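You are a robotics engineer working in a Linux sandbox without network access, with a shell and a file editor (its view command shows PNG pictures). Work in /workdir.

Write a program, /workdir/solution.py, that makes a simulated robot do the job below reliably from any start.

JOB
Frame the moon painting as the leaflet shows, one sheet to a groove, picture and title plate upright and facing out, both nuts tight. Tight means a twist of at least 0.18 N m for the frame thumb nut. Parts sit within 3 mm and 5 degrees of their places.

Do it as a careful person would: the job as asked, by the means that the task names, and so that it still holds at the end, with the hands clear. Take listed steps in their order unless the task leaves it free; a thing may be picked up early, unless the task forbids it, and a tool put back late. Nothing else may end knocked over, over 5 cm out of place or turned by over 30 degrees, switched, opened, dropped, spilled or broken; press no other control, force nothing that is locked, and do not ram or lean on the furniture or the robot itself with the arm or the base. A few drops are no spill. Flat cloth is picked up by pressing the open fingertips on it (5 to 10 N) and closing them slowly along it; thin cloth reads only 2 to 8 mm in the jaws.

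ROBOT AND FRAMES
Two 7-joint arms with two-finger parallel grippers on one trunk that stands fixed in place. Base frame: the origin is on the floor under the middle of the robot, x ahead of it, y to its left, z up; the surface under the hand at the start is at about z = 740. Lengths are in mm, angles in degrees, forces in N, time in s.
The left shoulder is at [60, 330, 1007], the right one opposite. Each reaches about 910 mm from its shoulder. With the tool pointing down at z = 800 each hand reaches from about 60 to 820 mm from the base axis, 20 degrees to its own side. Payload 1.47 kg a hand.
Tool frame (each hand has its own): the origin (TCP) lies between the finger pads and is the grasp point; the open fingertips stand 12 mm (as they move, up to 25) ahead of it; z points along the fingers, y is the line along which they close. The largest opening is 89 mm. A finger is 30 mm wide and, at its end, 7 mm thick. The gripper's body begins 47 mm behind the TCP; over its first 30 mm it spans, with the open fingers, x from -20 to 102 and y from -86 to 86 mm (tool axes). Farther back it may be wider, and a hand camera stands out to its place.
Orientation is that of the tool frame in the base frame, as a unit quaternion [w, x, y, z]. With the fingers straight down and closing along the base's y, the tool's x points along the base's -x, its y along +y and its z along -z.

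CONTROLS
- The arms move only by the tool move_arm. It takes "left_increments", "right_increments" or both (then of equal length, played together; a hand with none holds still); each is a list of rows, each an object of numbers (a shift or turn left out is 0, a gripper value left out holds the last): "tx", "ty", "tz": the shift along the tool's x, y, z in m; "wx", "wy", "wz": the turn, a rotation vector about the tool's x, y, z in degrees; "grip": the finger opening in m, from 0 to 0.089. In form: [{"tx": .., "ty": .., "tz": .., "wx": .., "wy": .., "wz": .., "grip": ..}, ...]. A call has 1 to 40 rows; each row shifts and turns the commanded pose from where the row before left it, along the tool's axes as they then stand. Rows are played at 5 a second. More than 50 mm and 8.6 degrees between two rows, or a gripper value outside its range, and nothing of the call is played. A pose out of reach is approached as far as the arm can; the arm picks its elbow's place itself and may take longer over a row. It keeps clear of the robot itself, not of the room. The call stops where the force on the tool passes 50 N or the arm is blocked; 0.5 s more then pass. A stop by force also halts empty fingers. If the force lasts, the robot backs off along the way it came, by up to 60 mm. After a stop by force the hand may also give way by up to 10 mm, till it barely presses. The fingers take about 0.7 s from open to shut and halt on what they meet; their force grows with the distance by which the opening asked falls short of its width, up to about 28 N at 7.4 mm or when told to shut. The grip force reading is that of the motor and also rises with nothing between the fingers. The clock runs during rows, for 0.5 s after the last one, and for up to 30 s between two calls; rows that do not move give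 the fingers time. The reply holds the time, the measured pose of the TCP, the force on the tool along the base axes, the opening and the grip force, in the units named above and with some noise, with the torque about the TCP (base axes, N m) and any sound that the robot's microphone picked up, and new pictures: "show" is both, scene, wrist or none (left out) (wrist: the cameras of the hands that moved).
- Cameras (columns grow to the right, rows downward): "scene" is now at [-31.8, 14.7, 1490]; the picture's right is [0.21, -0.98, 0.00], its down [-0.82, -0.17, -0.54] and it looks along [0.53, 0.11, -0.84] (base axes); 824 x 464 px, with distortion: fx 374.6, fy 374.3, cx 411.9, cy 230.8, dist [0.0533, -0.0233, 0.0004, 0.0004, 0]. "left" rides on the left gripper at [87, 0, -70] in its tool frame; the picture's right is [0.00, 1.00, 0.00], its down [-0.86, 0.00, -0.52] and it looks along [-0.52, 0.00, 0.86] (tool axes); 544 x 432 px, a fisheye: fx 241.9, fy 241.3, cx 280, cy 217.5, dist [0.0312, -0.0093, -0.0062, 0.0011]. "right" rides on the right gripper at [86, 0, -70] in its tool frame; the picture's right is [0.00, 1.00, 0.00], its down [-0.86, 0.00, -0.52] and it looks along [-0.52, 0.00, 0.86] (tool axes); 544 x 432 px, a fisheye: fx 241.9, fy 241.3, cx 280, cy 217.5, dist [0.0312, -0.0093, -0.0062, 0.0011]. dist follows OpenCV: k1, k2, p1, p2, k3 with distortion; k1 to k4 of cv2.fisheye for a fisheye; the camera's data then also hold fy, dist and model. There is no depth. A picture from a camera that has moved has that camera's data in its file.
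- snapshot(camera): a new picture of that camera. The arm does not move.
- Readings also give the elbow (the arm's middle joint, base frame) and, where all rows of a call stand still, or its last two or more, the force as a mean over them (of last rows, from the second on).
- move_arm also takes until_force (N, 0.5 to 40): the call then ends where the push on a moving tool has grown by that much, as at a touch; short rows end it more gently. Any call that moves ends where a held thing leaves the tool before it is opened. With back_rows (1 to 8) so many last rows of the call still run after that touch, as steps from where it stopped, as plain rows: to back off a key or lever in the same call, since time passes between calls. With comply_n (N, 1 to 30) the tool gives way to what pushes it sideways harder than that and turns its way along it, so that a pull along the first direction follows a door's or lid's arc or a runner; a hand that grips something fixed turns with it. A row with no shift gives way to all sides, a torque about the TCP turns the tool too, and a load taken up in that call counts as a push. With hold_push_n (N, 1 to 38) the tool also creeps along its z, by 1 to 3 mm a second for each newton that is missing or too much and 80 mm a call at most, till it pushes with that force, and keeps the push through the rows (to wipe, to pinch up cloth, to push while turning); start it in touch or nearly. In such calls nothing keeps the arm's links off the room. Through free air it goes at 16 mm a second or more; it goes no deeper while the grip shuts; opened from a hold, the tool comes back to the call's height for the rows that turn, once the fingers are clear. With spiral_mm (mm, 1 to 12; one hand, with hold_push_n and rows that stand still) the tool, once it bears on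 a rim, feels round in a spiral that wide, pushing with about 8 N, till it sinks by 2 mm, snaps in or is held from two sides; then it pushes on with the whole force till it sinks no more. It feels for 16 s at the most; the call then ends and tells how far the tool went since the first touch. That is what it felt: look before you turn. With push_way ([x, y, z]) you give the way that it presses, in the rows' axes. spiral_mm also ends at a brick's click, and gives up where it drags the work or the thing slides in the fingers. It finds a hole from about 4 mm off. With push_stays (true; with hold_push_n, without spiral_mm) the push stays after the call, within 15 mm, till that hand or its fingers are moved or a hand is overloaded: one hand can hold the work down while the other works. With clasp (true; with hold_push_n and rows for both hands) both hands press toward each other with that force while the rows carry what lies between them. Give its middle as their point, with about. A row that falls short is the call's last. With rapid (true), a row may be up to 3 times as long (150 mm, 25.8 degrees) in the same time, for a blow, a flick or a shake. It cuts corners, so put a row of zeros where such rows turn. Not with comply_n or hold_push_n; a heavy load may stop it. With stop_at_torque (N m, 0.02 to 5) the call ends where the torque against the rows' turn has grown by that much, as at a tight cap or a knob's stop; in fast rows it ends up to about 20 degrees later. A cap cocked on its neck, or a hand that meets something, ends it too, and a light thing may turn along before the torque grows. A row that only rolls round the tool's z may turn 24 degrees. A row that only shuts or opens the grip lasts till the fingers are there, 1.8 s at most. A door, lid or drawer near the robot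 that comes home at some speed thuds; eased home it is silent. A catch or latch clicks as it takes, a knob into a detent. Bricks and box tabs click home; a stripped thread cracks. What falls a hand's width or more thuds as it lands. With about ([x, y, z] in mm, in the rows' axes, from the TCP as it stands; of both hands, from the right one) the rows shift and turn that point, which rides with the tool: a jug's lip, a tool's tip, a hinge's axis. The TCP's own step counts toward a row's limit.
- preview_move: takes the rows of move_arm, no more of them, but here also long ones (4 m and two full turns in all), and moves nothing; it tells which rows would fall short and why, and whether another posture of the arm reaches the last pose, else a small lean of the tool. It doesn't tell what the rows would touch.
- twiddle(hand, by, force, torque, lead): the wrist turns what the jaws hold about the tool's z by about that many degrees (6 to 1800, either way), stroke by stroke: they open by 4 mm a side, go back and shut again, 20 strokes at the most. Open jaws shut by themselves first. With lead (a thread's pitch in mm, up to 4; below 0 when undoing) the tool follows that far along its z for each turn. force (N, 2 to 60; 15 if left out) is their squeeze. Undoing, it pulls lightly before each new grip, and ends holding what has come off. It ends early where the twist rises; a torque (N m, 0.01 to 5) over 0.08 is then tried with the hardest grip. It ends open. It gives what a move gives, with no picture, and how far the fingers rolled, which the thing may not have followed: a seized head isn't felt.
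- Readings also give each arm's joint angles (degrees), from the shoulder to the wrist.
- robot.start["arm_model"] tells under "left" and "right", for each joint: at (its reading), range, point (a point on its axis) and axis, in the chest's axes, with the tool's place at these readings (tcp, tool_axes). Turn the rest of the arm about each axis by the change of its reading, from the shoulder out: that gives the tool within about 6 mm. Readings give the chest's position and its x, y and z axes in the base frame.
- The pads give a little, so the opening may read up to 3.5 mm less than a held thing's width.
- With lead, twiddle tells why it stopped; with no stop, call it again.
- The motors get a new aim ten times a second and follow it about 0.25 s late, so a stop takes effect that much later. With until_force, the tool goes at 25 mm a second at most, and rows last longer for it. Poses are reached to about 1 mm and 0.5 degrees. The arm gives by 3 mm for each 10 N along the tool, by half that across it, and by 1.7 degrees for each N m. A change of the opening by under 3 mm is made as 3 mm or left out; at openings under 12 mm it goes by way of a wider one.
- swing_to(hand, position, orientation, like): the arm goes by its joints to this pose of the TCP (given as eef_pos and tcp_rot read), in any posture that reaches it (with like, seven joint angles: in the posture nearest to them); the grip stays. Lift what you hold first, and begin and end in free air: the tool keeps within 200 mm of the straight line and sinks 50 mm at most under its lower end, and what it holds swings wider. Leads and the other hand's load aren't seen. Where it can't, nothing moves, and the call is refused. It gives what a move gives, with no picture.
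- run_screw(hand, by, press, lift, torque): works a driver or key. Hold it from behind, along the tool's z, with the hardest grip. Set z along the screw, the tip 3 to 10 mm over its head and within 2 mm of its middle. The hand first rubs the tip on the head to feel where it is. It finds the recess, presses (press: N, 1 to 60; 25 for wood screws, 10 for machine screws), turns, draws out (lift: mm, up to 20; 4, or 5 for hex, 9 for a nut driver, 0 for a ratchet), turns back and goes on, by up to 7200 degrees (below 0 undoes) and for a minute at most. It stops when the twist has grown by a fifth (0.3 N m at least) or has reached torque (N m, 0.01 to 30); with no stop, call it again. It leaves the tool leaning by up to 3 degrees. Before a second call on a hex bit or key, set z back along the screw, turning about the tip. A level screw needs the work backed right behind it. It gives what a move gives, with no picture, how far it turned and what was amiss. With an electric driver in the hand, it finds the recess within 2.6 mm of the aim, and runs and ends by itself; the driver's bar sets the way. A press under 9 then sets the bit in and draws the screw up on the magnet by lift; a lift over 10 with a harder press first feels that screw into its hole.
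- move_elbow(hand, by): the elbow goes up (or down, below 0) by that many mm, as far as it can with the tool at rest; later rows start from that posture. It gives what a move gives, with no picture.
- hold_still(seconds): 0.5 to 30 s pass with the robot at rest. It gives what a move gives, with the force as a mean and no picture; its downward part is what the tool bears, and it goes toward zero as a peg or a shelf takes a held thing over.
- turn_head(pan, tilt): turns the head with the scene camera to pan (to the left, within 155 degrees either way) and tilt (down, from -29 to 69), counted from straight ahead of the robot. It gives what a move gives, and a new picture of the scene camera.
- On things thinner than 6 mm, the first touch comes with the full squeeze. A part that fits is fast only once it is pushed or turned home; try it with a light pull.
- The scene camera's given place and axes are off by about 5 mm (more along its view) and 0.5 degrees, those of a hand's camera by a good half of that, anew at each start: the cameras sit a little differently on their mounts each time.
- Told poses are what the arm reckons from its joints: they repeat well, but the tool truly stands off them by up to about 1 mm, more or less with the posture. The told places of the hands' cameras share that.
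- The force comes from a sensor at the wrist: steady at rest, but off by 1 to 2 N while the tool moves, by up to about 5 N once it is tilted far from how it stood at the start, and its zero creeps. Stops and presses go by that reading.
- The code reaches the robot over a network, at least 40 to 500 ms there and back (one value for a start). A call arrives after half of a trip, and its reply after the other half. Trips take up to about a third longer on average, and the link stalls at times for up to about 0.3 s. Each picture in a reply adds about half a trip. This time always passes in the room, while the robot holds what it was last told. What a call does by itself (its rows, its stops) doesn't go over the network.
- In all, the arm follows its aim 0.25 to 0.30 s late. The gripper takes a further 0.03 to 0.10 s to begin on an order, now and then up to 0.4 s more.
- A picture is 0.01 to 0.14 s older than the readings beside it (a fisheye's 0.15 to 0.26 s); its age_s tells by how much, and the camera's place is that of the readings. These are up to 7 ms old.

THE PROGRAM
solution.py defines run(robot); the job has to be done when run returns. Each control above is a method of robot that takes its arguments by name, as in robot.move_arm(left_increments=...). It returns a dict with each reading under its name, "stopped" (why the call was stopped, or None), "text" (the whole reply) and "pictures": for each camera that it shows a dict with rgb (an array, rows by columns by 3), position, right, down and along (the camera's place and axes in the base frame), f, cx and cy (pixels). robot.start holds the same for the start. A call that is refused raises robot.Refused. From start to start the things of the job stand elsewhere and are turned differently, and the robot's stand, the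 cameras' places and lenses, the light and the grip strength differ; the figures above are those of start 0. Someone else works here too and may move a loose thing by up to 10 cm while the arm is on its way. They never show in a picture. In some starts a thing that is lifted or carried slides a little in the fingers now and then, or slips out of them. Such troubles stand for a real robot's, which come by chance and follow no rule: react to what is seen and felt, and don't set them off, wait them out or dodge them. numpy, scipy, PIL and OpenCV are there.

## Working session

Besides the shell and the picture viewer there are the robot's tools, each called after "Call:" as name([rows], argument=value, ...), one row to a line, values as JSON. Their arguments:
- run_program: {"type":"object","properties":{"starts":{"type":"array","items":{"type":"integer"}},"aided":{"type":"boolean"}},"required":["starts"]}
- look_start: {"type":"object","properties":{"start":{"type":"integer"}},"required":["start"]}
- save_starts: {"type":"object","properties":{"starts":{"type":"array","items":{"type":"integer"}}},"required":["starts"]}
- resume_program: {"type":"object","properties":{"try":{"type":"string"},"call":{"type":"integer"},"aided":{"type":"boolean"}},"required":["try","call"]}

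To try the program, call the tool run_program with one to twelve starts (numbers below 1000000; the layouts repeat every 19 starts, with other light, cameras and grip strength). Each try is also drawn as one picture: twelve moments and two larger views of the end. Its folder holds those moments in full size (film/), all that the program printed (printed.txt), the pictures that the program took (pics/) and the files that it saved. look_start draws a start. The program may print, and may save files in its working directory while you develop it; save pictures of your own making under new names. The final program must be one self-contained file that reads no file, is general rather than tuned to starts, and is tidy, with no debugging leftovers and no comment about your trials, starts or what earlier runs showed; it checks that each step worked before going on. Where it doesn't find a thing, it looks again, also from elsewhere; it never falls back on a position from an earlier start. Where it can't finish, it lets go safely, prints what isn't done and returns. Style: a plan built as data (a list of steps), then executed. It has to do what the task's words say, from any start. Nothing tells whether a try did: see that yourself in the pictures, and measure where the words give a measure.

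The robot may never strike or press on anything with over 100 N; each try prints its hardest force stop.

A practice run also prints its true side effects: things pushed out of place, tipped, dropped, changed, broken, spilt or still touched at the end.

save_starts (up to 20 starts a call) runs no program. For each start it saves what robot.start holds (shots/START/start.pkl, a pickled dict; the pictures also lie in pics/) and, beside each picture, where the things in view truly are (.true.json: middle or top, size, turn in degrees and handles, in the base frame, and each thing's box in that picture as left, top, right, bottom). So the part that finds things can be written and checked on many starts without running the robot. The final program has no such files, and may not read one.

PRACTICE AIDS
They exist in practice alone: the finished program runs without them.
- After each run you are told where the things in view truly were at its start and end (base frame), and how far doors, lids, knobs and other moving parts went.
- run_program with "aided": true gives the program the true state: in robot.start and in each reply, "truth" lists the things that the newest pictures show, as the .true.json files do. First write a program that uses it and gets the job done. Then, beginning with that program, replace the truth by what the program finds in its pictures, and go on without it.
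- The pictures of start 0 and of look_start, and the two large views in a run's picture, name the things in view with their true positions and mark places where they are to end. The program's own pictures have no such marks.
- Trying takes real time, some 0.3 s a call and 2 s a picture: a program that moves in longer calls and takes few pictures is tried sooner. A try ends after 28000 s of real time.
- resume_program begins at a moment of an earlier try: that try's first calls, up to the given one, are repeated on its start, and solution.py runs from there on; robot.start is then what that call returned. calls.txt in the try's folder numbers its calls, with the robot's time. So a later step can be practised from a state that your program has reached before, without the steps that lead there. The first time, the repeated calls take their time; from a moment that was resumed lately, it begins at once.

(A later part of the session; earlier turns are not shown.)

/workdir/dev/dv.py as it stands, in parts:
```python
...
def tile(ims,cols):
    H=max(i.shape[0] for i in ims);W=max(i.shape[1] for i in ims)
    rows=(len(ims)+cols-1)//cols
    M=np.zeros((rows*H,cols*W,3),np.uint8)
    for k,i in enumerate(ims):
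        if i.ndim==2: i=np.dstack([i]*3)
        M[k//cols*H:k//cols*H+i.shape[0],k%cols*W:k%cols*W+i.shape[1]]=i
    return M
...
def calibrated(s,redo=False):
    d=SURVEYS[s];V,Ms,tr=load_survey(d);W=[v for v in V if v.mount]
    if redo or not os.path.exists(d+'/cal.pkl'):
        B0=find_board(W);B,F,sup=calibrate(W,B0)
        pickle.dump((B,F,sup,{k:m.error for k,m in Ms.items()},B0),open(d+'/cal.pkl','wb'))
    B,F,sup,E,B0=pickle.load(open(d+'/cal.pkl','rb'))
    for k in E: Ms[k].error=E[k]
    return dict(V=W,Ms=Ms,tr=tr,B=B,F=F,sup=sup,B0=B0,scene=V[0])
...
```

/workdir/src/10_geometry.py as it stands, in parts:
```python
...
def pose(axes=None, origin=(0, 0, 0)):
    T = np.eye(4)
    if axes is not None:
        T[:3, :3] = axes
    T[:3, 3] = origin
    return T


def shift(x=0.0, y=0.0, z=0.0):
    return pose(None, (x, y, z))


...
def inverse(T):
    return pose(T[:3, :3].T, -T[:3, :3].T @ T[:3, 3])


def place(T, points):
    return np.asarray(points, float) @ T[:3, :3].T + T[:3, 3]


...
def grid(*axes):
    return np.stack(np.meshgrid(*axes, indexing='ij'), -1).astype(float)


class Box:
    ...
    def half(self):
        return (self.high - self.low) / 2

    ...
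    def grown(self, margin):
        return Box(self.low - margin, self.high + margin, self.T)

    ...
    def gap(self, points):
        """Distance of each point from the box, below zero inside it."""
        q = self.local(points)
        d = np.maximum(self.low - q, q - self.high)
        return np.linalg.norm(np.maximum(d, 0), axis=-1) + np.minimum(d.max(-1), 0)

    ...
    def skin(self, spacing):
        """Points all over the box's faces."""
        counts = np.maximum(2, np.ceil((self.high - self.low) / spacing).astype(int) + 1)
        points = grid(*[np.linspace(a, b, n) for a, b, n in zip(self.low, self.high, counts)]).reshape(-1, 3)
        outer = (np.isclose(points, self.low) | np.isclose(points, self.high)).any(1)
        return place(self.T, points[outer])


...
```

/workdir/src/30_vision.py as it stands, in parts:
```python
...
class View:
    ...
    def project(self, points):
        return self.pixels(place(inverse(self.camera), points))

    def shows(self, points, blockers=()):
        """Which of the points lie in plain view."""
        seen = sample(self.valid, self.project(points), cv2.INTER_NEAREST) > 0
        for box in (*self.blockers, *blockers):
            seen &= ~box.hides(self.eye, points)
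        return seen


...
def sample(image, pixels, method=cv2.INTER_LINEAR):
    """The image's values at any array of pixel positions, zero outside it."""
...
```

View /workdir/pics/m.png

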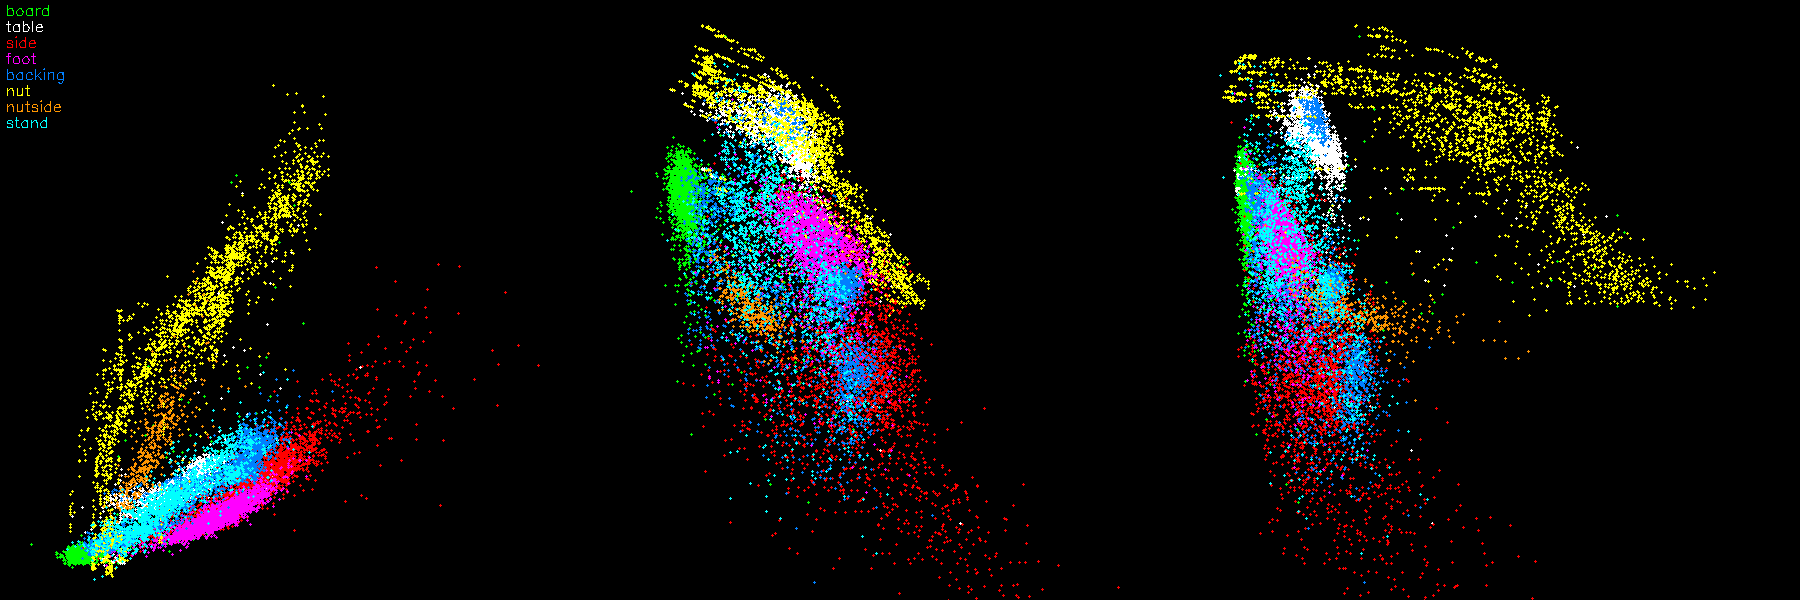

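```bash
cd /workdir && cat > src/40_search.py <<'EOF'
# ---------------------------------------------------------------- searching for loose things by colour

def ramp(values, none, full):
    return np.clip((values - none) / (full - none), 0, 1)


def tints(view, board):
    """Each pixel's redness, yellowness and lightness, relative to the board's colour in this picture."""
    points = place(board, grid(np.arange(-150, 151, 10), np.arange(-390, 391, 10), [0]).reshape(-1, 3))
    logs = np.log(cv2.GaussianBlur(view.rgb.astype(np.float32), (0, 0), 0.6) + 6)
    seen = sample(logs, view.project(points[view.shows(points)]))
    if len(seen) < 20:
        seen = logs[view.valid > 0]
    warmth = seen[:, 0] - seen[:, 1]
    red, green, blue = np.moveaxis(logs - np.median(seen[warmth <= np.percentile(warmth, 60)], 0), 2, 0)
    return red - green, green - blue, green


def walnut(redness, yellowness, lightness):
    brown = ramp(redness, 0.06, 0.13) * ramp(redness - yellowness, -0.05, 0.01) * ramp(lightness, 0.25, 0.08)
    return np.maximum(brown, ramp(lightness, -0.8, -1.2) * ramp(redness, 0.0, 0.08))


def brass(redness, yellowness, lightness):
    return np.maximum(ramp(yellowness - 1.5 * redness, 0.04, 0.2), 0.6 * ramp(lightness - redness, 0.4, 0.55))


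def paper(redness, yellowness, lightness):
    return ramp(lightness, 0.05, 0.25) * ramp(redness + yellowness, 0.33, 0.24)


class Evidence:
    """For each small cube of a region on the board, the share of the views that show a colour there."""

    def __init__(self, views, colour, board, region, known, cell):
        self.cell, self.frame = cell, region.T @ shift(*region.low)
        self.points = place(self.frame, grid(*[np.arange(0, size + cell, cell) for size in 2 * region.half]))
        total, count = np.zeros((2, *self.points.shape[:3]), np.float32)
        for view in views:
            clear = view.without(known)
            values = sample(np.dstack([colour(*tints(view, board)) * clear, clear]).astype(np.float32), view.project(self.points))
            total += values[..., 0]
            count += values[..., 1]
        self.share = total / (count + 0.3)

    def at(self, points):
        cells = np.moveaxis(place(inverse(self.frame), points), -1, 0) / self.cell
        return ndimage.map_coordinates(self.share, cells, order=1)

    def best_poses(self, box, count):
        """A few poses of the box that are full of the colour and have little of it round them, the best first."""
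        chance = np.random.default_rng(0)
        spacing = max(6.0, box.half.max() / 4)
        inner, outer = box.grown(-min(3, box.half.min())).skin(spacing), box.grown(self.cell + 1).skin(1.5 * spacing)

        def merits(centres, turns):
            inside, round_it = (self.at(points @ turns.as_matrix().transpose(0, 2, 1) + centres[:, None]) for points in (inner, outer))
            return (inside ** 2).mean(1) - 0.5 * (round_it ** 2).mean(1)

        weights = ndimage.uniform_filter(self.share ** 4, 3).astype(float).clip(0)
        found = []
        while len(found) < count and weights.max() > 0.03:
            peak = self.points[np.unravel_index(weights.argmax(), weights.shape)]
            near = np.linalg.norm(self.points - peak, axis=-1) < box.half.max() + 10
            centres = chance.choice(self.points[near], 1500, p=weights[near] / weights[near].sum())
            turns = Rotation.concatenate([Rotation.random(1000, chance), Rotation.from_rotvec(chance.uniform(0, 6.3, (500, 1)) * Z)])
            for scale in (1.0, 0.7, 0.5, 0.3, 0.2):
                best = np.repeat(np.argsort(-merits(centres, turns))[:int(5 + 25 * scale)], 20)
                steps = chance.normal(0, scale, (len(best), 6)) * (np.arange(len(best)) % 20 > 0)[:, None]
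                centres, turns = centres[best] + 4 * steps[:, :3], turns[best] * Rotation.from_rotvec(0.2 * steps[:, 3:])
            scores = merits(centres, turns)
            T = pose(turns[int(scores.argmax())].as_matrix(), centres[scores.argmax()])
            found.append((float(scores.max()), T))
            weights[(box.at(T).gap(self.points) < 8) | (np.linalg.norm(self.points - peak, axis=-1) < 12)] = 0
        return sorted(found, key=lambda entry: -entry[0])


EOF
python3 - <<'EOF'
p='/workdir/src/30_vision.py';s=open(p).read()
s=s.replace('''    def shows(self, points''','''    def without(self, boxes):
        """A mask of the pixels that show neither the fingers nor any of the boxes."""
        clear = self.valid.copy()
        for box in (*self.blockers, *boxes):
            outline = self.project(box.grown(1).skin(max(8.0, box.half.max() / 4)))
            cv2.fillConvexPoly(clear, cv2.convexHull(outline.round().astype(np.int32)), 0)
        return clear

    def shows(self, points''')
open(p,'w').write(s)
EOF
cd dev; cat > t_maps.py <<'EOF'
from dv import *
ims=[]
for s,i in ((19,5),(21,7),(24,3),(35,11),(25,5),(23,9)):
    c=calibrated(s);v=c['V'][i];t=tints(v,c['B']);m=v.without([])
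    ims+= [v.rgb[:360,:,::-1],(255*np.dstack([paper(*t),brass(*t),walnut(*t)])*m[...,None]).astype(np.uint8)[:360]]
cv2.imwrite('../pics/m.png',cv2.resize(tile(ims,4),None,fx=0.85,fy=0.85,interpolation=cv2.INTER_AREA))
EOF
python3 t_maps.py
```

```text
(no output)
```

View /workdir/pics/m.png

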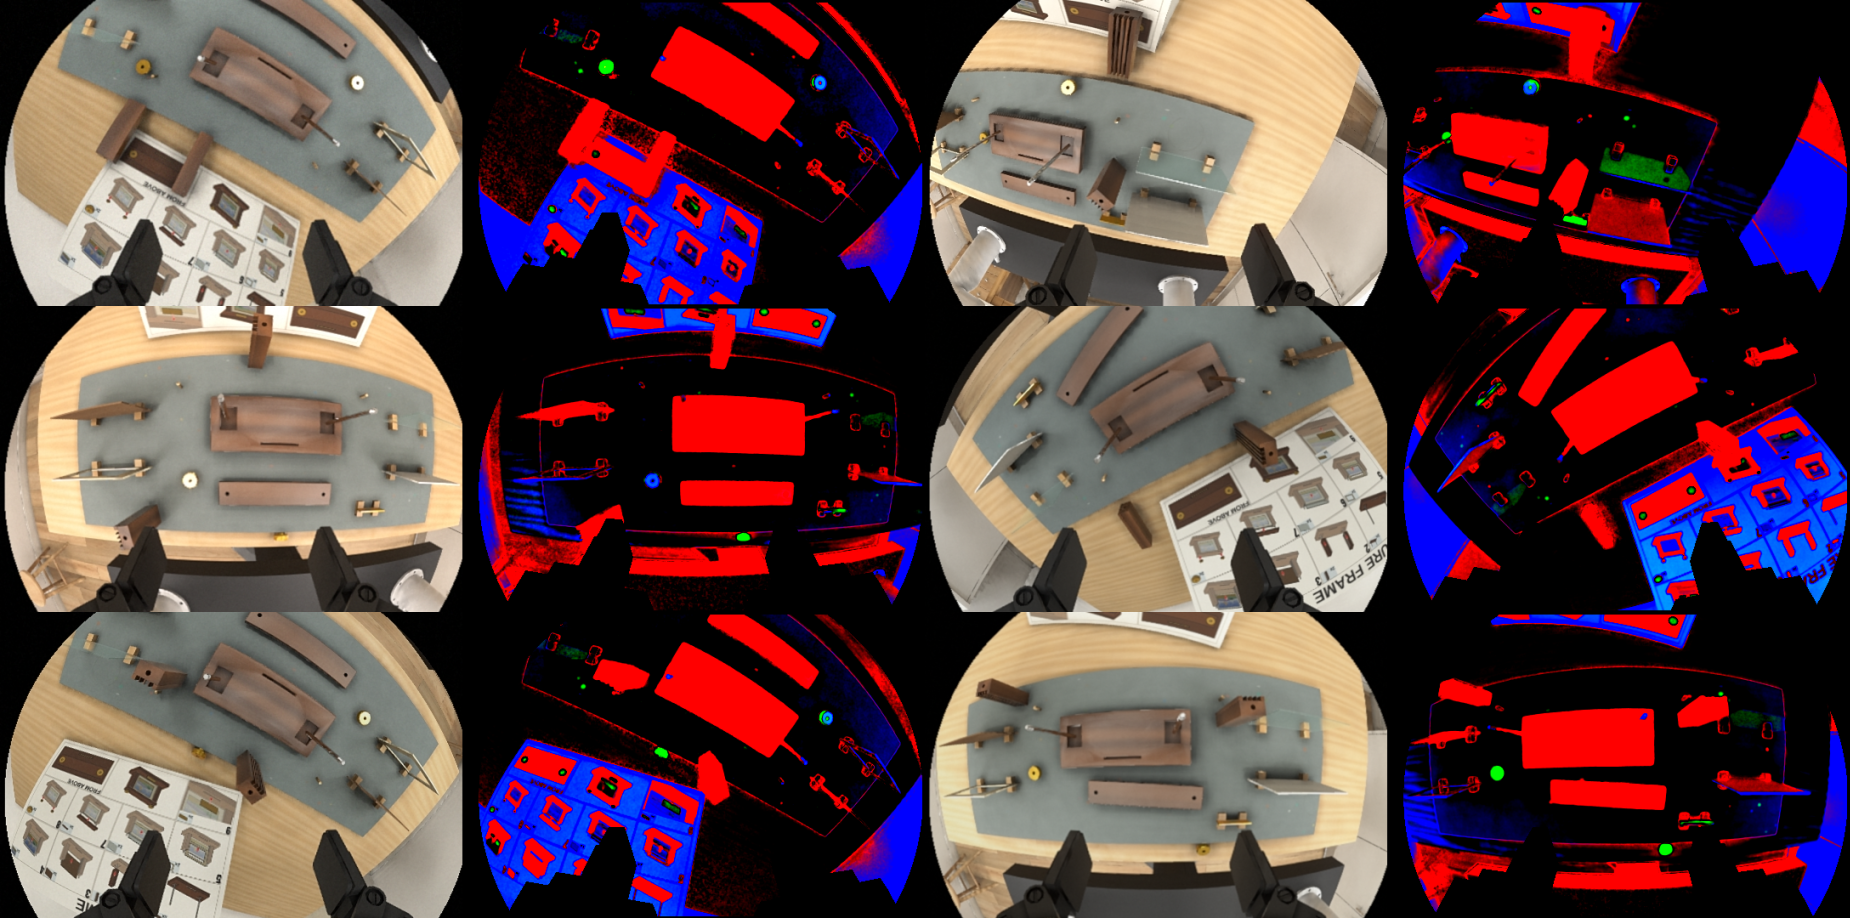

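```bash
cd /workdir && ls . src dev runs | head -120 && wc -l src/* && cat src/00_head.py src/10_geometry.py src/20_things.py src/25_gripper.py
```

```text
.:
__pycache__
dev
lay.py
pics
runs
shots
solution.py
src
start0

dev:
build.sh
cal1.pkl
cal1.py
cal2.py
dv.py
e1.py
e2.py
e3.py
e4.py
fing.py
geo.py
lib0.py
mont.py
t_board.py
t_cal.py
t_cal2.py
t_col.py
t_maps.py
x_noise.py
x_phys.py
x_phys2.py
x_phys3.py
x_survey.py
xlib.py

runs:
002_start1
003_start1
004_start1
005_start1
006_start1
007_start0
007_start11
007_start5
008_start3
009_start3
010_start3
011_start3
012_start3
013_start3
014_start3
015_start3
016_start3
017_start3
018_start3
019_start3
020_start3
021_start19
021_start20
022_start21
022_start23
022_start24
022_start25
022_start26
022_start27
022_start30
022_start33
022_start34
022_start35

src:
00_head.py
10_geometry.py
20_things.py
25_gripper.py
30_vision.py
35_board.py
40_search.py
50_hand.py
    9 src/00_head.py
  150 src/10_geometry.py
   96 src/20_things.py
   31 src/25_gripper.py
  153 src/30_vision.py
   53 src/35_board.py
   77 src/40_search.py
  183 src/50_hand.py
  752 total
"""Frame the moon painting as the leaflet shows."""

import itertools

import cv2
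import numpy as np
from scipy import ndimage
from scipy.spatial.transform import Rotation

# ---------------------------------------------------------------- geometry
# Lengths are in mm and angles in degrees. A pose is a 4 x 4 matrix.

X, Y, Z = np.eye(3)


def vec(*values):
    return np.array(values, float)


def unit(v):
    return v / (np.linalg.norm(v, axis=-1, keepdims=True) + 1e-12)


def pose(axes=None, origin=(0, 0, 0)):
    T = np.eye(4)
    if axes is not None:
        T[:3, :3] = axes
    T[:3, 3] = origin
    return T


def shift(x=0.0, y=0.0, z=0.0):
    return pose(None, (x, y, z))


def turn(axis, degrees):
    return pose(cv2.Rodrigues(np.radians(degrees) * np.asarray(axis, float))[0])


def nudge(step):
    """The pose that shifts by step[:3] and turns by the rotation vector step[3:]."""
    return pose(cv2.Rodrigues(np.radians(np.asarray(step[3:6], float)))[0], step[:3])


def inverse(T):
    return pose(T[:3, :3].T, -T[:3, :3].T @ T[:3, 3])


def place(T, points):
    return np.asarray(points, float) @ T[:3, :3].T + T[:3, 3]


def turn_vector(axes):
    return Rotation.from_matrix(axes[:3, :3]).as_rotvec(degrees=True)


def distance(S, T):
    return float(np.linalg.norm(S[:3, 3] - T[:3, 3]))


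def angle(S, T):
    return float(np.linalg.norm(turn_vector(S[:3, :3].T @ T[:3, :3])))


def wrap(degrees):
    return (degrees + 180) % 360 - 180


def heading(v):
    return float(np.degrees(np.arctan2(v[1], v[0])))


def tilt(T):
    return float(np.degrees(np.arccos(np.clip(T[2, 2], -1, 1))))


def level(x, y, z, yaw):
    return shift(x, y, z) @ turn(Z, yaw)


def levelled(T, z=None):
    return level(T[0, 3], T[1, 3], T[2, 3] if z is None else z, heading(T[:3, 0]))


def raised(T, height):
    return shift(z=height) @ T


def grid(*axes):
    return np.stack(np.meshgrid(*axes, indexing='ij'), -1).astype(float)


class Box:
    """A cuboid from low to high in the frame T."""

    def __init__(self, low, high, T=None):
        self.low, self.high = np.minimum(low, high).astype(float), np.maximum(low, high).astype(float)
        self.T = np.eye(4) if T is None else T

    @property
    def middle(self):
        return self.T @ shift(*(self.low + self.high) / 2)

    @property
    def half(self):
        return (self.high - self.low) / 2

    def at(self, T):
        return Box(self.low, self.high, T @ self.T)

    def grown(self, margin):
        return Box(self.low - margin, self.high + margin, self.T)

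    def local(self, points):
        return (points - self.T[:3, 3]) @ self.T[:3, :3]

    def gap(self, points):
        """Distance of each point from the box, below zero inside it."""
        q = self.local(points)
        d = np.maximum(self.low - q, q - self.high)
        return np.linalg.norm(np.maximum(d, 0), axis=-1) + np.minimum(d.max(-1), 0)

    def hides(self, eye, points, slack=1.5):
        """Whether the box lies between the eye and each point."""
        start = self.local(eye)
        ray = self.local(points) - start
        ray = np.where(np.abs(ray) < 1e-9, 1e-9, ray)
        a, b = (self.low - start) / ray, (self.high - start) / ray
        enter, leave = np.minimum(a, b).max(-1), np.maximum(a, b).min(-1)
        return (enter < leave) & (leave > 0) & (enter < 1 - slack / np.linalg.norm(ray, axis=-1))

    def skin(self, spacing):
        """Points all over the box's faces."""
        counts = np.maximum(2, np.ceil((self.high - self.low) / spacing).astype(int) + 1)
        points = grid(*[np.linspace(a, b, n) for a, b, n in zip(self.low, self.high, counts)]).reshape(-1, 3)
        outer = (np.isclose(points, self.low) | np.isclose(points, self.high)).any(1)
        return place(self.T, points[outer])


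def clearance(poses, boxes, obstacles, enough=30.0):
    """For each pose, the least gap between the boxes that ride on it and the obstacles."""
    gaps = np.full(len(poses), enough)
    mine, my_half = np.asarray(poses)[:, None] @ [box.middle for box in boxes], np.array([box.half for box in boxes])
    theirs, their_half = np.array([box.middle for box in obstacles]), np.array([box.half for box in obstacles])
    my_span = (np.abs(mine[..., :3, :3]) * my_half[:, None]).sum(-1)
    their_span = (np.abs(theirs[:, :3, :3]) * their_half[:, None]).sum(-1)
    apart = np.abs(mine[:, :, None, :3, 3] - theirs[:, :3, 3]) - my_span[:, :, None] - their_span
    i, j, k = np.nonzero(apart.max(-1) < enough)
    a, b = mine[i, j, :3, :3].transpose(0, 2, 1), theirs[k, :3, :3].transpose(0, 2, 1)
    across = np.cross(a[:, :, None], b[:, None]).reshape(-1, 9, 3)
    across = np.where(np.linalg.norm(across, axis=2, keepdims=True) > 1e-3, unit(across), Z)
    ways = np.concatenate([a, b, across], 1)
    gap = (np.abs(ways @ (mine[i, j, :3, 3] - theirs[k, :3, 3])[..., None])
           - np.abs(ways @ a.transpose(0, 2, 1)) @ my_half[j, :, None]
           - np.abs(ways @ b.transpose(0, 2, 1)) @ their_half[k, :, None])
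    np.minimum.at(gaps, i, gap.max((1, 2), initial=-np.inf))
    return gaps


# ---------------------------------------------------------------- the things of the job
# The board's frame lies in the middle of its top, x away from the robot and z up. The foot's frame
# lies under its middle, with the same axes. The other parts have theirs in their middles.

TABLE_HEIGHT = 740.0
BOARD = Box((-160, -400, -12), (160, 400, 0))
FOOT = Box((-45, -110, 0), (45, 110, 21.5))
FOOT_ON_BOARD = shift(30)
FRAME_X = 8.0                       # the frame's middle plane, on the foot
ROD_Y, ROD_TOP, ROD_RADIUS = 83.8, 153.0, 2.5
POCKET_Y, POCKET_FLOOR = 81.8, 16.0
SLOT_X, SLOT_FLOOR = -32.1, 16.0
SIDE = Box((-12.5, -18, -56), (12.5, 18, 56))       # grooves toward +x, their mouths at +z
SIDE_HOLE_X, HOLE_RADIUS = -2.0, 3.5
GROOVES = (9.75, 3.25, -3.25, -9.75)                # from the back of the frame to its front
SIDE_TOP = POCKET_FLOOR + 112
SHEET = Box((-1, -74, -52.5), (1, 74, 52.5))
RAIL = Box((-20, -98, -7), (20, 98, 7))
PLATE = Box((-1, -30, -11), (1, 30, 11))
NUT_RADIUS, NUT_HEIGHT = 13.0, 14.0
NUT = Box((-13, -13, -7), (13, 13, 7))
STAND_FLOOR = 4.0
STANDS = {'backing board': (60, 290), 'moon painting': (-45, -290), 'window mount': (-45, 290),
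          'acrylic pane': (60, -290), 'title plate': (-115, -190)}
SHEET_STANDS = ((60, 290), (-45, -290), (-45, 290), (60, -290))
PEGS = ((105, 170), (105, -170))


class Edges:
    """Points on the edges of a thing, with the edge's direction and the normals of its two faces.

    A point with two normals counts where it lies on the outline, one with a single normal (a rim,
    a mark) wherever its face is seen.
    """

    def __init__(self, rows=()):
        self.rows = np.vstack([np.zeros((0, 12)), *rows])

    def __add__(self, other):
        return Edges([self.rows, other.rows])

    def at(self, T):
        rows = (self.rows.reshape(-1, 3) @ T[:3, :3].T).reshape(-1, 12)
        rows[:, :3] += T[:3, 3]
        return Edges([rows])

    def where(self, test):
        return Edges([self.rows[test(self.rows[:, :3])]])

    def seen_from(self, eye):
        points, along, first, second = np.split(self.rows, 4, axis=1)
        sight = unit(eye - points)
        a, b = (first * sight).sum(1), (second * sight).sum(1)
        keep = np.where(second.any(1), (a > 0) != (b > 0), a > 0.2)
        return points[keep], along[keep]


def line(start, end, spacing, first, second=(0, 0, 0), trim=1.5):
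    start, end = np.asarray(start, float), np.asarray(end, float)
    length = np.linalg.norm(end - start)
    steps = np.linspace(trim, length - trim, max(2, int(length / spacing))) / length
    rest = np.tile(np.r_[unit(end - start), first, second], (len(steps), 1))
    return Edges([np.c_[start + steps[:, None] * (end - start), rest]])


def rim(x, y, z, half_x, half_y, spacing):
    corners = [vec(x + a * half_x, y + b * half_y, z) for a, b in ((-1, -1), (1, -1), (1, 1), (-1, 1))]
    return sum((line(corners[i - 1], corners[i], spacing, Z) for i in range(4)), Edges())


def circle(centre, radius, count, normal=Z, outline=False):
    """A circle round the z axis: a mark on a face, or with outline the edge of a cylinder's end."""
    angles = np.linspace(0, 2 * np.pi, count, endpoint=False)
    out = np.c_[np.cos(angles), np.sin(angles), 0 * angles]
    return Edges([np.c_[centre + radius * out, np.cross(Z, out), np.tile(normal, (count, 1)), out * outline]])


def box_edges(box, spacing):
    edges, ends = Edges(), (box.low, box.high)
    for i in range(3):
        j, k = (i + 1) % 3, (i + 2) % 3
        if box.high[i] - box.low[i] < 4:
            continue
        for a, b in itertools.product((0, 1), repeat=2):
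            start, end = box.low.copy(), box.high.copy()
            start[j] = end[j] = ends[a][j]
            start[k] = end[k] = ends[b][k]
            edges += line(start, end, spacing, np.eye(3)[j] * (2 * a - 1), np.eye(3)[k] * (2 * b - 1))
    return edges.at(box.T)


BOARD_EDGES = rim(0, 0, 0, 160, 400, 12)
FOOT_EDGES = (box_edges(FOOT, 4) + rim(SLOT_X, 0, 22, 1.75, 31.25, 4).where(lambda p: np.abs(p[:, 1]) < 31))
POCKET_EDGES = {side: rim(FRAME_X, side * POCKET_Y, 22, 19, 13.5, 4) for side in (1, -1)}


# ---------------------------------------------------------------- the gripper

GRIPPER_BODY = [Box((-31, -56, -150), (31, 56, -47)),           # the housing
                Box((-59, -20, -140), (-25, 20, -76)),          # the cable's plug
                Box((25, -24, -115), (111, 24, -62)),           # the camera
                Box((-50, -50, -205), (50, 50, -110)),          # the wrist
                Box((-105, -105, -300), (105, 105, -205))]      # wherever the forearm may join it


def tip_reach(opening):
    """How far the fingertips stand ahead of the TCP."""
    return float(np.interp(opening, (0, 20, 36, 50, 70, 89), (24.2, 25.2, 24.8, 23.0, 18.7, 12.6)))


def finger_boxes(opening):
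    """Boxes round both fingers and their links, in the tool's frame."""
    half, tip = opening / 2, tip_reach(opening)
    knuckle = min(half + 52, 87)
    boxes = []
    for side in (1, -1):
        boxes.append(Box((-15, side * half, tip - 44), (15, side * (half + 7.5), tip)))
        boxes.append(Box((-9, side * half, tip - 44), (9, side * (half + 14), tip - 9)))
        boxes.append(Box((-12, side * half, -47), (12, side * (half + 27), tip - 33)))
        boxes.append(Box((-12, side * min(half, 22), -77), (12, side * knuckle, -30)))
    return boxes


def gripper_boxes(opening):
    return GRIPPER_BODY + finger_boxes(opening)
```

```bash
cd /workdir && cat src/30_vision.py src/35_board.py src/40_search.py
```

```text
# ---------------------------------------------------------------- pictures and the edge fit

class View:
    """A picture with its camera. For a hand's camera, tool is the hand's pose and mount the camera's on it."""

    def __init__(self, picture, mount=None, opening=None):
        self.picture = picture
        axes = np.array([picture['right'], picture['down'], picture['along']], float).T
        self.told = pose(Rotation.from_matrix(axes).as_matrix(), picture['position'])
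        self.mount, self.opening = mount, opening
        self.tool = None if mount is None else self.told @ inverse(mount.told)
        self.rgb = np.ascontiguousarray(picture['rgb'], np.uint8)
        self.lab = cv2.cvtColor(self.rgb.astype(np.float32) / 255, cv2.COLOR_RGB2Lab)
        self.valid = self.clear_pixels()
        self.blockers = [] if mount is None else [box.at(self.tool) for box in finger_boxes(opening)]

    @property
    def camera(self):
        return self.told if self.mount is None else self.told @ self.mount.error

    @property
    def eye(self):
        return self.camera[:3, 3]

    def clear_pixels(self):
        """The pixels that show the room: inside the lens's circle and not on the gripper's body."""
        height, width = self.rgb.shape[:2]
        v, u = np.mgrid[:height, :width]
        clear = (u > 2) & (v > 2) & (u < width - 3) & (v < height - 3)
        if self.mount is not None:
            clear &= np.hypot(u - self.picture['cx'], v - self.picture['cy']) < 1.08 * self.picture['f']
            clear &= v < self.picture['cy'] + 0.58 * self.picture['f']
        return clear.astype(np.uint8)

    def pixels(self, q):
        """Where points given in the camera's frame lie in the picture."""
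        p, k = self.picture, self.picture['dist']
        if p['model'] == 'fisheye':
            r = np.hypot(q[..., 0], q[..., 1]) + 1e-9
            theta = np.minimum(np.arctan2(r, q[..., 2]), 1.45)
            t = theta * theta
            scale = theta * (1 + t * (k[0] + t * (k[1] + t * (k[2] + t * k[3])))) / r
            x, y = q[..., 0] * scale, q[..., 1] * scale
        else:
            depth = np.maximum(q[..., 2], 1.0)
            a, b = np.clip(q[..., 0] / depth, -1.6, 1.6), np.clip(q[..., 1] / depth, -1.2, 1.2)
            t = a * a + b * b
            scale = 1 + t * (k[0] + t * (k[1] + t * k[4]))
            x = a * scale + 2 * k[2] * a * b + k[3] * (t + 2 * a * a)
            y = b * scale + k[2] * (t + 2 * b * b) + 2 * k[3] * a * b
        return np.stack([p['f'] * x + p['cx'], p['fy'] * y + p['cy']], -1)

    def project(self, points):
        return self.pixels(place(inverse(self.camera), points))

    def without(self, boxes):
        """A mask of the pixels that show neither the fingers nor any of the boxes."""
        clear = self.valid.copy()
        for box in (*self.blockers, *boxes):
            outline = self.project(box.grown(1).skin(max(8.0, box.half.max() / 4)))
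            cv2.fillConvexPoly(clear, cv2.convexHull(outline.round().astype(np.int32)), 0)
        return clear

    def shows(self, points, blockers=()):
        """Which of the points lie in plain view."""
        seen = sample(self.valid, self.project(points), cv2.INTER_NEAREST) > 0
        for box in (*self.blockers, *blockers):
            seen &= ~box.hides(self.eye, points)
        return seen


class Mount:
    """Where a hand's camera is told to sit on the tool, and by how much it is found to be off."""

    def __init__(self, tool, picture):
        self.told = inverse(tool) @ View(picture).told
        self.error = np.eye(4)


def sample(image, pixels, method=cv2.INTER_LINEAR):
    """The image's values at any array of pixel positions, zero outside it."""
    shape, width = pixels.shape[:-1], 1024
    flat = pixels.reshape(-1, 2).astype(np.float32)
    padded = np.vstack([flat, np.zeros((width - len(flat) % width, 2), np.float32)])
    values = cv2.remap(image, padded.reshape(-1, width, 2), None, method)
    return values.reshape(-1, *image.shape[2:])[:len(flat)].reshape(shape + image.shape[2:])


class Term:
    """Edges to be matched in one view. where(x) is the thing's pose in the camera's frame for the unknowns x."""

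    def __init__(self, view, edges, where, blockers=(), weight=1.0, colour=(1.0, 2.0, 1.5), least=1.0):
        self.view, self.edges, self.where, self.blockers = view, edges, where, blockers
        self.weight, self.colour, self.least = weight, np.float32(colour), least
        self.points = self.normals = self.found = self.strength = None

    def match(self, x, reach):
        """Look for the picture's edge across each model edge, up to reach pixels away."""
        view, T = self.view, self.where(x)
        points, along = self.edges.seen_from(inverse(T)[:3, 3])
        keep = view.shows(place(view.camera @ T, points), self.blockers)
        self.points, along = points[keep], along[keep]
        centres = view.pixels(place(T, self.points))
        along = unit(view.pixels(place(T, self.points + 0.2 * along)) - centres)
        self.normals = along[:, ::-1] * (1, -1)
        steps = np.arange(-reach - 1.0, reach + 1.01, 0.5)
        spots = centres[:, None] + steps[:, None] * self.normals[:, None]
        profile = sum(sample(view.lab, spots + d * along[:, None]) for d in (-1.5, -0.5, 0.5, 1.5)) / 4
        slope = np.linalg.norm((profile[:, 3:] - profile[:, :-3]) * self.colour, axis=2) / 1.5
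        slope = np.concatenate([slope[:, :1], (slope[:, 1:] + slope[:, :-1]) / 2, slope[:, -1:]], 1)
        steps = steps[1:-1]
        peak = (slope[:, 1:-1] >= slope[:, :-2]) & (slope[:, 1:-1] > slope[:, 2:])
        merit = peak * np.minimum(slope[:, 1:-1], 8 + 0.2 * slope[:, 1:-1]) / (1 + (steps[1:-1] / reach) ** 2)
        best, rows = merit.argmax(1) + 1, np.arange(len(centres))
        before, at, after = (slope[rows, best + d] for d in (-1, 0, 1))
        offset = steps[best] + 0.25 * np.clip((before - after) / np.minimum(before - 2 * at + after, -1e-6), -1, 1)
        self.found = centres + offset[:, None] * self.normals
        self.strength = np.clip((at - self.least) / (3 * self.least), 0, 1) * (merit.max(1, initial=0) > 0)

    def misses(self, x):
        return ((self.view.pixels(place(self.where(x), self.points)) - self.found) * self.normals).sum(1)


class Fit:
    """The unknowns x that lay the terms' edges on those of the pictures. spread is their likely size."""

    def __init__(self, terms, spread, reaches=(8, 5, 3, 2, 2)):
        spread = np.asarray(spread, float)
        self.terms, self.x = terms, np.zeros(len(spread))
        for reach in reaches:
            for term in terms:
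                term.match(self.x, reach)
            slopes = np.vstack([self.slopes(term) for term in terms])
            trust = np.concatenate([term.strength * term.weight for term in terms])
            misses, start = np.concatenate([term.misses(self.x) for term in terms]), self.x
            for scale in (0.6 * reach, 0.35 * reach, 0.25 * reach, 0.25 * reach):
                weights = trust / (1 + ((misses + slopes @ (self.x - start)) / scale) ** 2) ** 2 / (1 + scale) ** 2
                normal = slopes.T @ (slopes * weights[:, None]) + np.diag(spread ** -2.0)
                self.x = start - np.linalg.solve(normal, slopes.T @ (weights * misses) + start / spread ** 2)
        self.doubt = np.sqrt(np.diag(np.linalg.inv(normal)))
        self.hits = [term.strength * (np.abs(term.misses(self.x)) < 0.9) for term in terms]
        self.count = sum(len(hits) for hits in self.hits)
        self.support = float(sum(hits.sum() for hits in self.hits) / max(self.count, 1))

    def slopes(self, term):
        base, T = term.misses(self.x), term.where(self.x)
        slopes = np.zeros((len(base), len(self.x)))
        for i, step in enumerate(np.eye(len(self.x)) * 0.01):
            if not np.array_equal(term.where(self.x + step), T):
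                slopes[:, i] = (term.misses(self.x + step) - base) / 0.01
        return slopes


# ---------------------------------------------------------------- finding the board

def find_board(views):
    """The board's rough pose: the rectangle that is least warm against the table round it. None if there is none."""
    points = grid(np.arange(-100, 1000, 4), np.arange(-900, 1000, 4), [TABLE_HEIGHT - BOARD.low[2]])[:, :, 0]
    total, count = np.zeros((2, *points.shape[:2]), np.float32)
    for view in views:
        rgb = sample(view.rgb, view.project(points)) + 4.0
        seen = view.shows(points)
        total += seen * np.clip((rgb[..., 0] - rgb[..., 2]) / rgb.sum(2), -0.05, 0.25)
        count += seen
    patch = grid(np.arange(-400, 401, 4), np.arange(-460, 461, 4), [0])[:, :, 0]
    best = (0.04, None)
    for yaw in range(-30, 31):
        off = (np.abs(place(turn(Z, -yaw), patch)) - BOARD.half)[..., :2].max(2)
        rings = [np.float32((off * side > 2) & (off * side < 16)) for side in (1, -1)]
        (outside, seen_out), (inside, seen_in) = (
            [cv2.filter2D(np.float32(plan), -1, ring / ring.sum(), borderType=cv2.BORDER_CONSTANT)
             for plan in (total / np.maximum(count, 1), count > 0)] for ring in rings)
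        score = (outside / (seen_out + 0.01) - inside / (seen_in + 0.01)) * np.minimum(seen_out, seen_in)
        where = np.unravel_index(score.argmax(), score.shape)
        if score[where] > best[0]:
            best = (score[where], level(*points[where], yaw))
    return best[1]


def calibrate(views, board):
    """Fit the board, the foot and the mounts of the hand cameras to the views. Gives the two poses and the support."""
    mounts = list(dict.fromkeys(view.mount for view in views))
    first_view = 7 + 6 * len(mounts)

    def camera(x, number):
        view = views[number]
        own, slip = 7 + 6 * mounts.index(view.mount), first_view + 3 * number
        return shift(*x[slip:slip + 3]) @ view.camera @ nudge(x[own:own + 6])

    foot = board @ FOOT_ON_BOARD
    for reaches in ((14, 10, 6, 4), (8, 5, 3), (3, 2, 2)):
        standing = [FOOT.at(foot)] + [SHEET.at(board @ shift(*stand, 56)).grown(5) for stand in SHEET_STANDS]
        terms = []
        for number, view in enumerate(views):
            terms.append(Term(view, BOARD_EDGES, lambda x, n=number: inverse(camera(x, n)) @ board @ level(*x[:4]), standing))
            if reaches[0] < 10:
                terms.append(Term(view, FOOT_EDGES, lambda x, n=number: inverse(camera(x, n)) @ foot @ level(*x[4:6], x[2], x[6]),
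                                  standing[1:]))
        fit = Fit(terms, [10, 10, 4, 2, 5, 5, 2] + [3, 3, 3, 0.4, 0.4, 0.4] * len(mounts) + [0.4] * 3 * len(views), reaches)
        for number, mount in enumerate(mounts):
            mount.error = mount.error @ nudge(fit.x[7 + 6 * number:13 + 6 * number])
        board = board @ level(*fit.x[:4])
        foot = board @ FOOT_ON_BOARD if reaches[0] >= 10 else foot @ level(*fit.x[4:6], fit.x[2], fit.x[6])
    return board, foot, fit.support


# ---------------------------------------------------------------- searching for loose things by colour

def ramp(values, none, full):
    return np.clip((values - none) / (full - none), 0, 1)


def tints(view, board):
    """Each pixel's redness, yellowness and lightness, relative to the board's colour in this picture."""
    points = place(board, grid(np.arange(-150, 151, 10), np.arange(-390, 391, 10), [0]).reshape(-1, 3))
    logs = np.log(cv2.GaussianBlur(view.rgb.astype(np.float32), (0, 0), 0.6) + 6)
    seen = sample(logs, view.project(points[view.shows(points)]))
    if len(seen) < 20:
        seen = logs[view.valid > 0]
    warmth = seen[:, 0] - seen[:, 1]
    red, green, blue = np.moveaxis(logs - np.median(seen[warmth <= np.percentile(warmth, 60)], 0), 2, 0)
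    return red - green, green - blue, green


def walnut(redness, yellowness, lightness):
    brown = ramp(redness, 0.06, 0.13) * ramp(redness - yellowness, -0.05, 0.01) * ramp(lightness, 0.25, 0.08)
    return np.maximum(brown, ramp(lightness, -0.8, -1.2) * ramp(redness, 0.0, 0.08))


def brass(redness, yellowness, lightness):
    return np.maximum(ramp(yellowness - 1.5 * redness, 0.04, 0.2), 0.6 * ramp(lightness - redness, 0.4, 0.55))


def paper(redness, yellowness, lightness):
    return ramp(lightness, 0.05, 0.25) * ramp(redness + yellowness, 0.33, 0.24)


class Evidence:
    """For each small cube of a region on the board, the share of the views that show a colour there."""

    def __init__(self, views, colour, board, region, known, cell):
        self.cell, self.frame = cell, region.T @ shift(*region.low)
        self.points = place(self.frame, grid(*[np.arange(0, size + cell, cell) for size in 2 * region.half]))
        total, count = np.zeros((2, *self.points.shape[:3]), np.float32)
        for view in views:
            clear = view.without(known)
            values = sample(np.dstack([colour(*tints(view, board)) * clear, clear]).astype(np.float32), view.project(self.points))
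            total += values[..., 0]
            count += values[..., 1]
        self.share = total / (count + 0.3)

    def at(self, points):
        cells = np.moveaxis(place(inverse(self.frame), points), -1, 0) / self.cell
        return ndimage.map_coordinates(self.share, cells, order=1)

    def best_poses(self, box, count):
        """A few poses of the box that are full of the colour and have little of it round them, the best first."""
        chance = np.random.default_rng(0)
        spacing = max(6.0, box.half.max() / 4)
        inner, outer = box.grown(-min(3, box.half.min())).skin(spacing), box.grown(self.cell + 1).skin(1.5 * spacing)

        def merits(centres, turns):
            inside, round_it = (self.at(points @ turns.as_matrix().transpose(0, 2, 1) + centres[:, None]) for points in (inner, outer))
            return (inside ** 2).mean(1) - 0.5 * (round_it ** 2).mean(1)

        weights = ndimage.uniform_filter(self.share ** 4, 3).astype(float).clip(0)
        found = []
        while len(found) < count and weights.max() > 0.03:
            peak = self.points[np.unravel_index(weights.argmax(), weights.shape)]
            near = np.linalg.norm(self.points - peak, axis=-1) < box.half.max() + 10
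            centres = chance.choice(self.points[near], 1500, p=weights[near] / weights[near].sum())
            turns = Rotation.concatenate([Rotation.random(1000, chance), Rotation.from_rotvec(chance.uniform(0, 6.3, (500, 1)) * Z)])
            for scale in (1.0, 0.7, 0.5, 0.3, 0.2):
                best = np.repeat(np.argsort(-merits(centres, turns))[:int(5 + 25 * scale)], 20)
                steps = chance.normal(0, scale, (len(best), 6)) * (np.arange(len(best)) % 20 > 0)[:, None]
                centres, turns = centres[best] + 4 * steps[:, :3], turns[best] * Rotation.from_rotvec(0.2 * steps[:, 3:])
            scores = merits(centres, turns)
            T = pose(turns[int(scores.argmax())].as_matrix(), centres[scores.argmax()])
            found.append((float(scores.max()), T))
            weights[(box.at(T).gap(self.points) < 8) | (np.linalg.norm(self.points - peak, axis=-1) < 12)] = 0
        return sorted(found, key=lambda entry: -entry[0])
```

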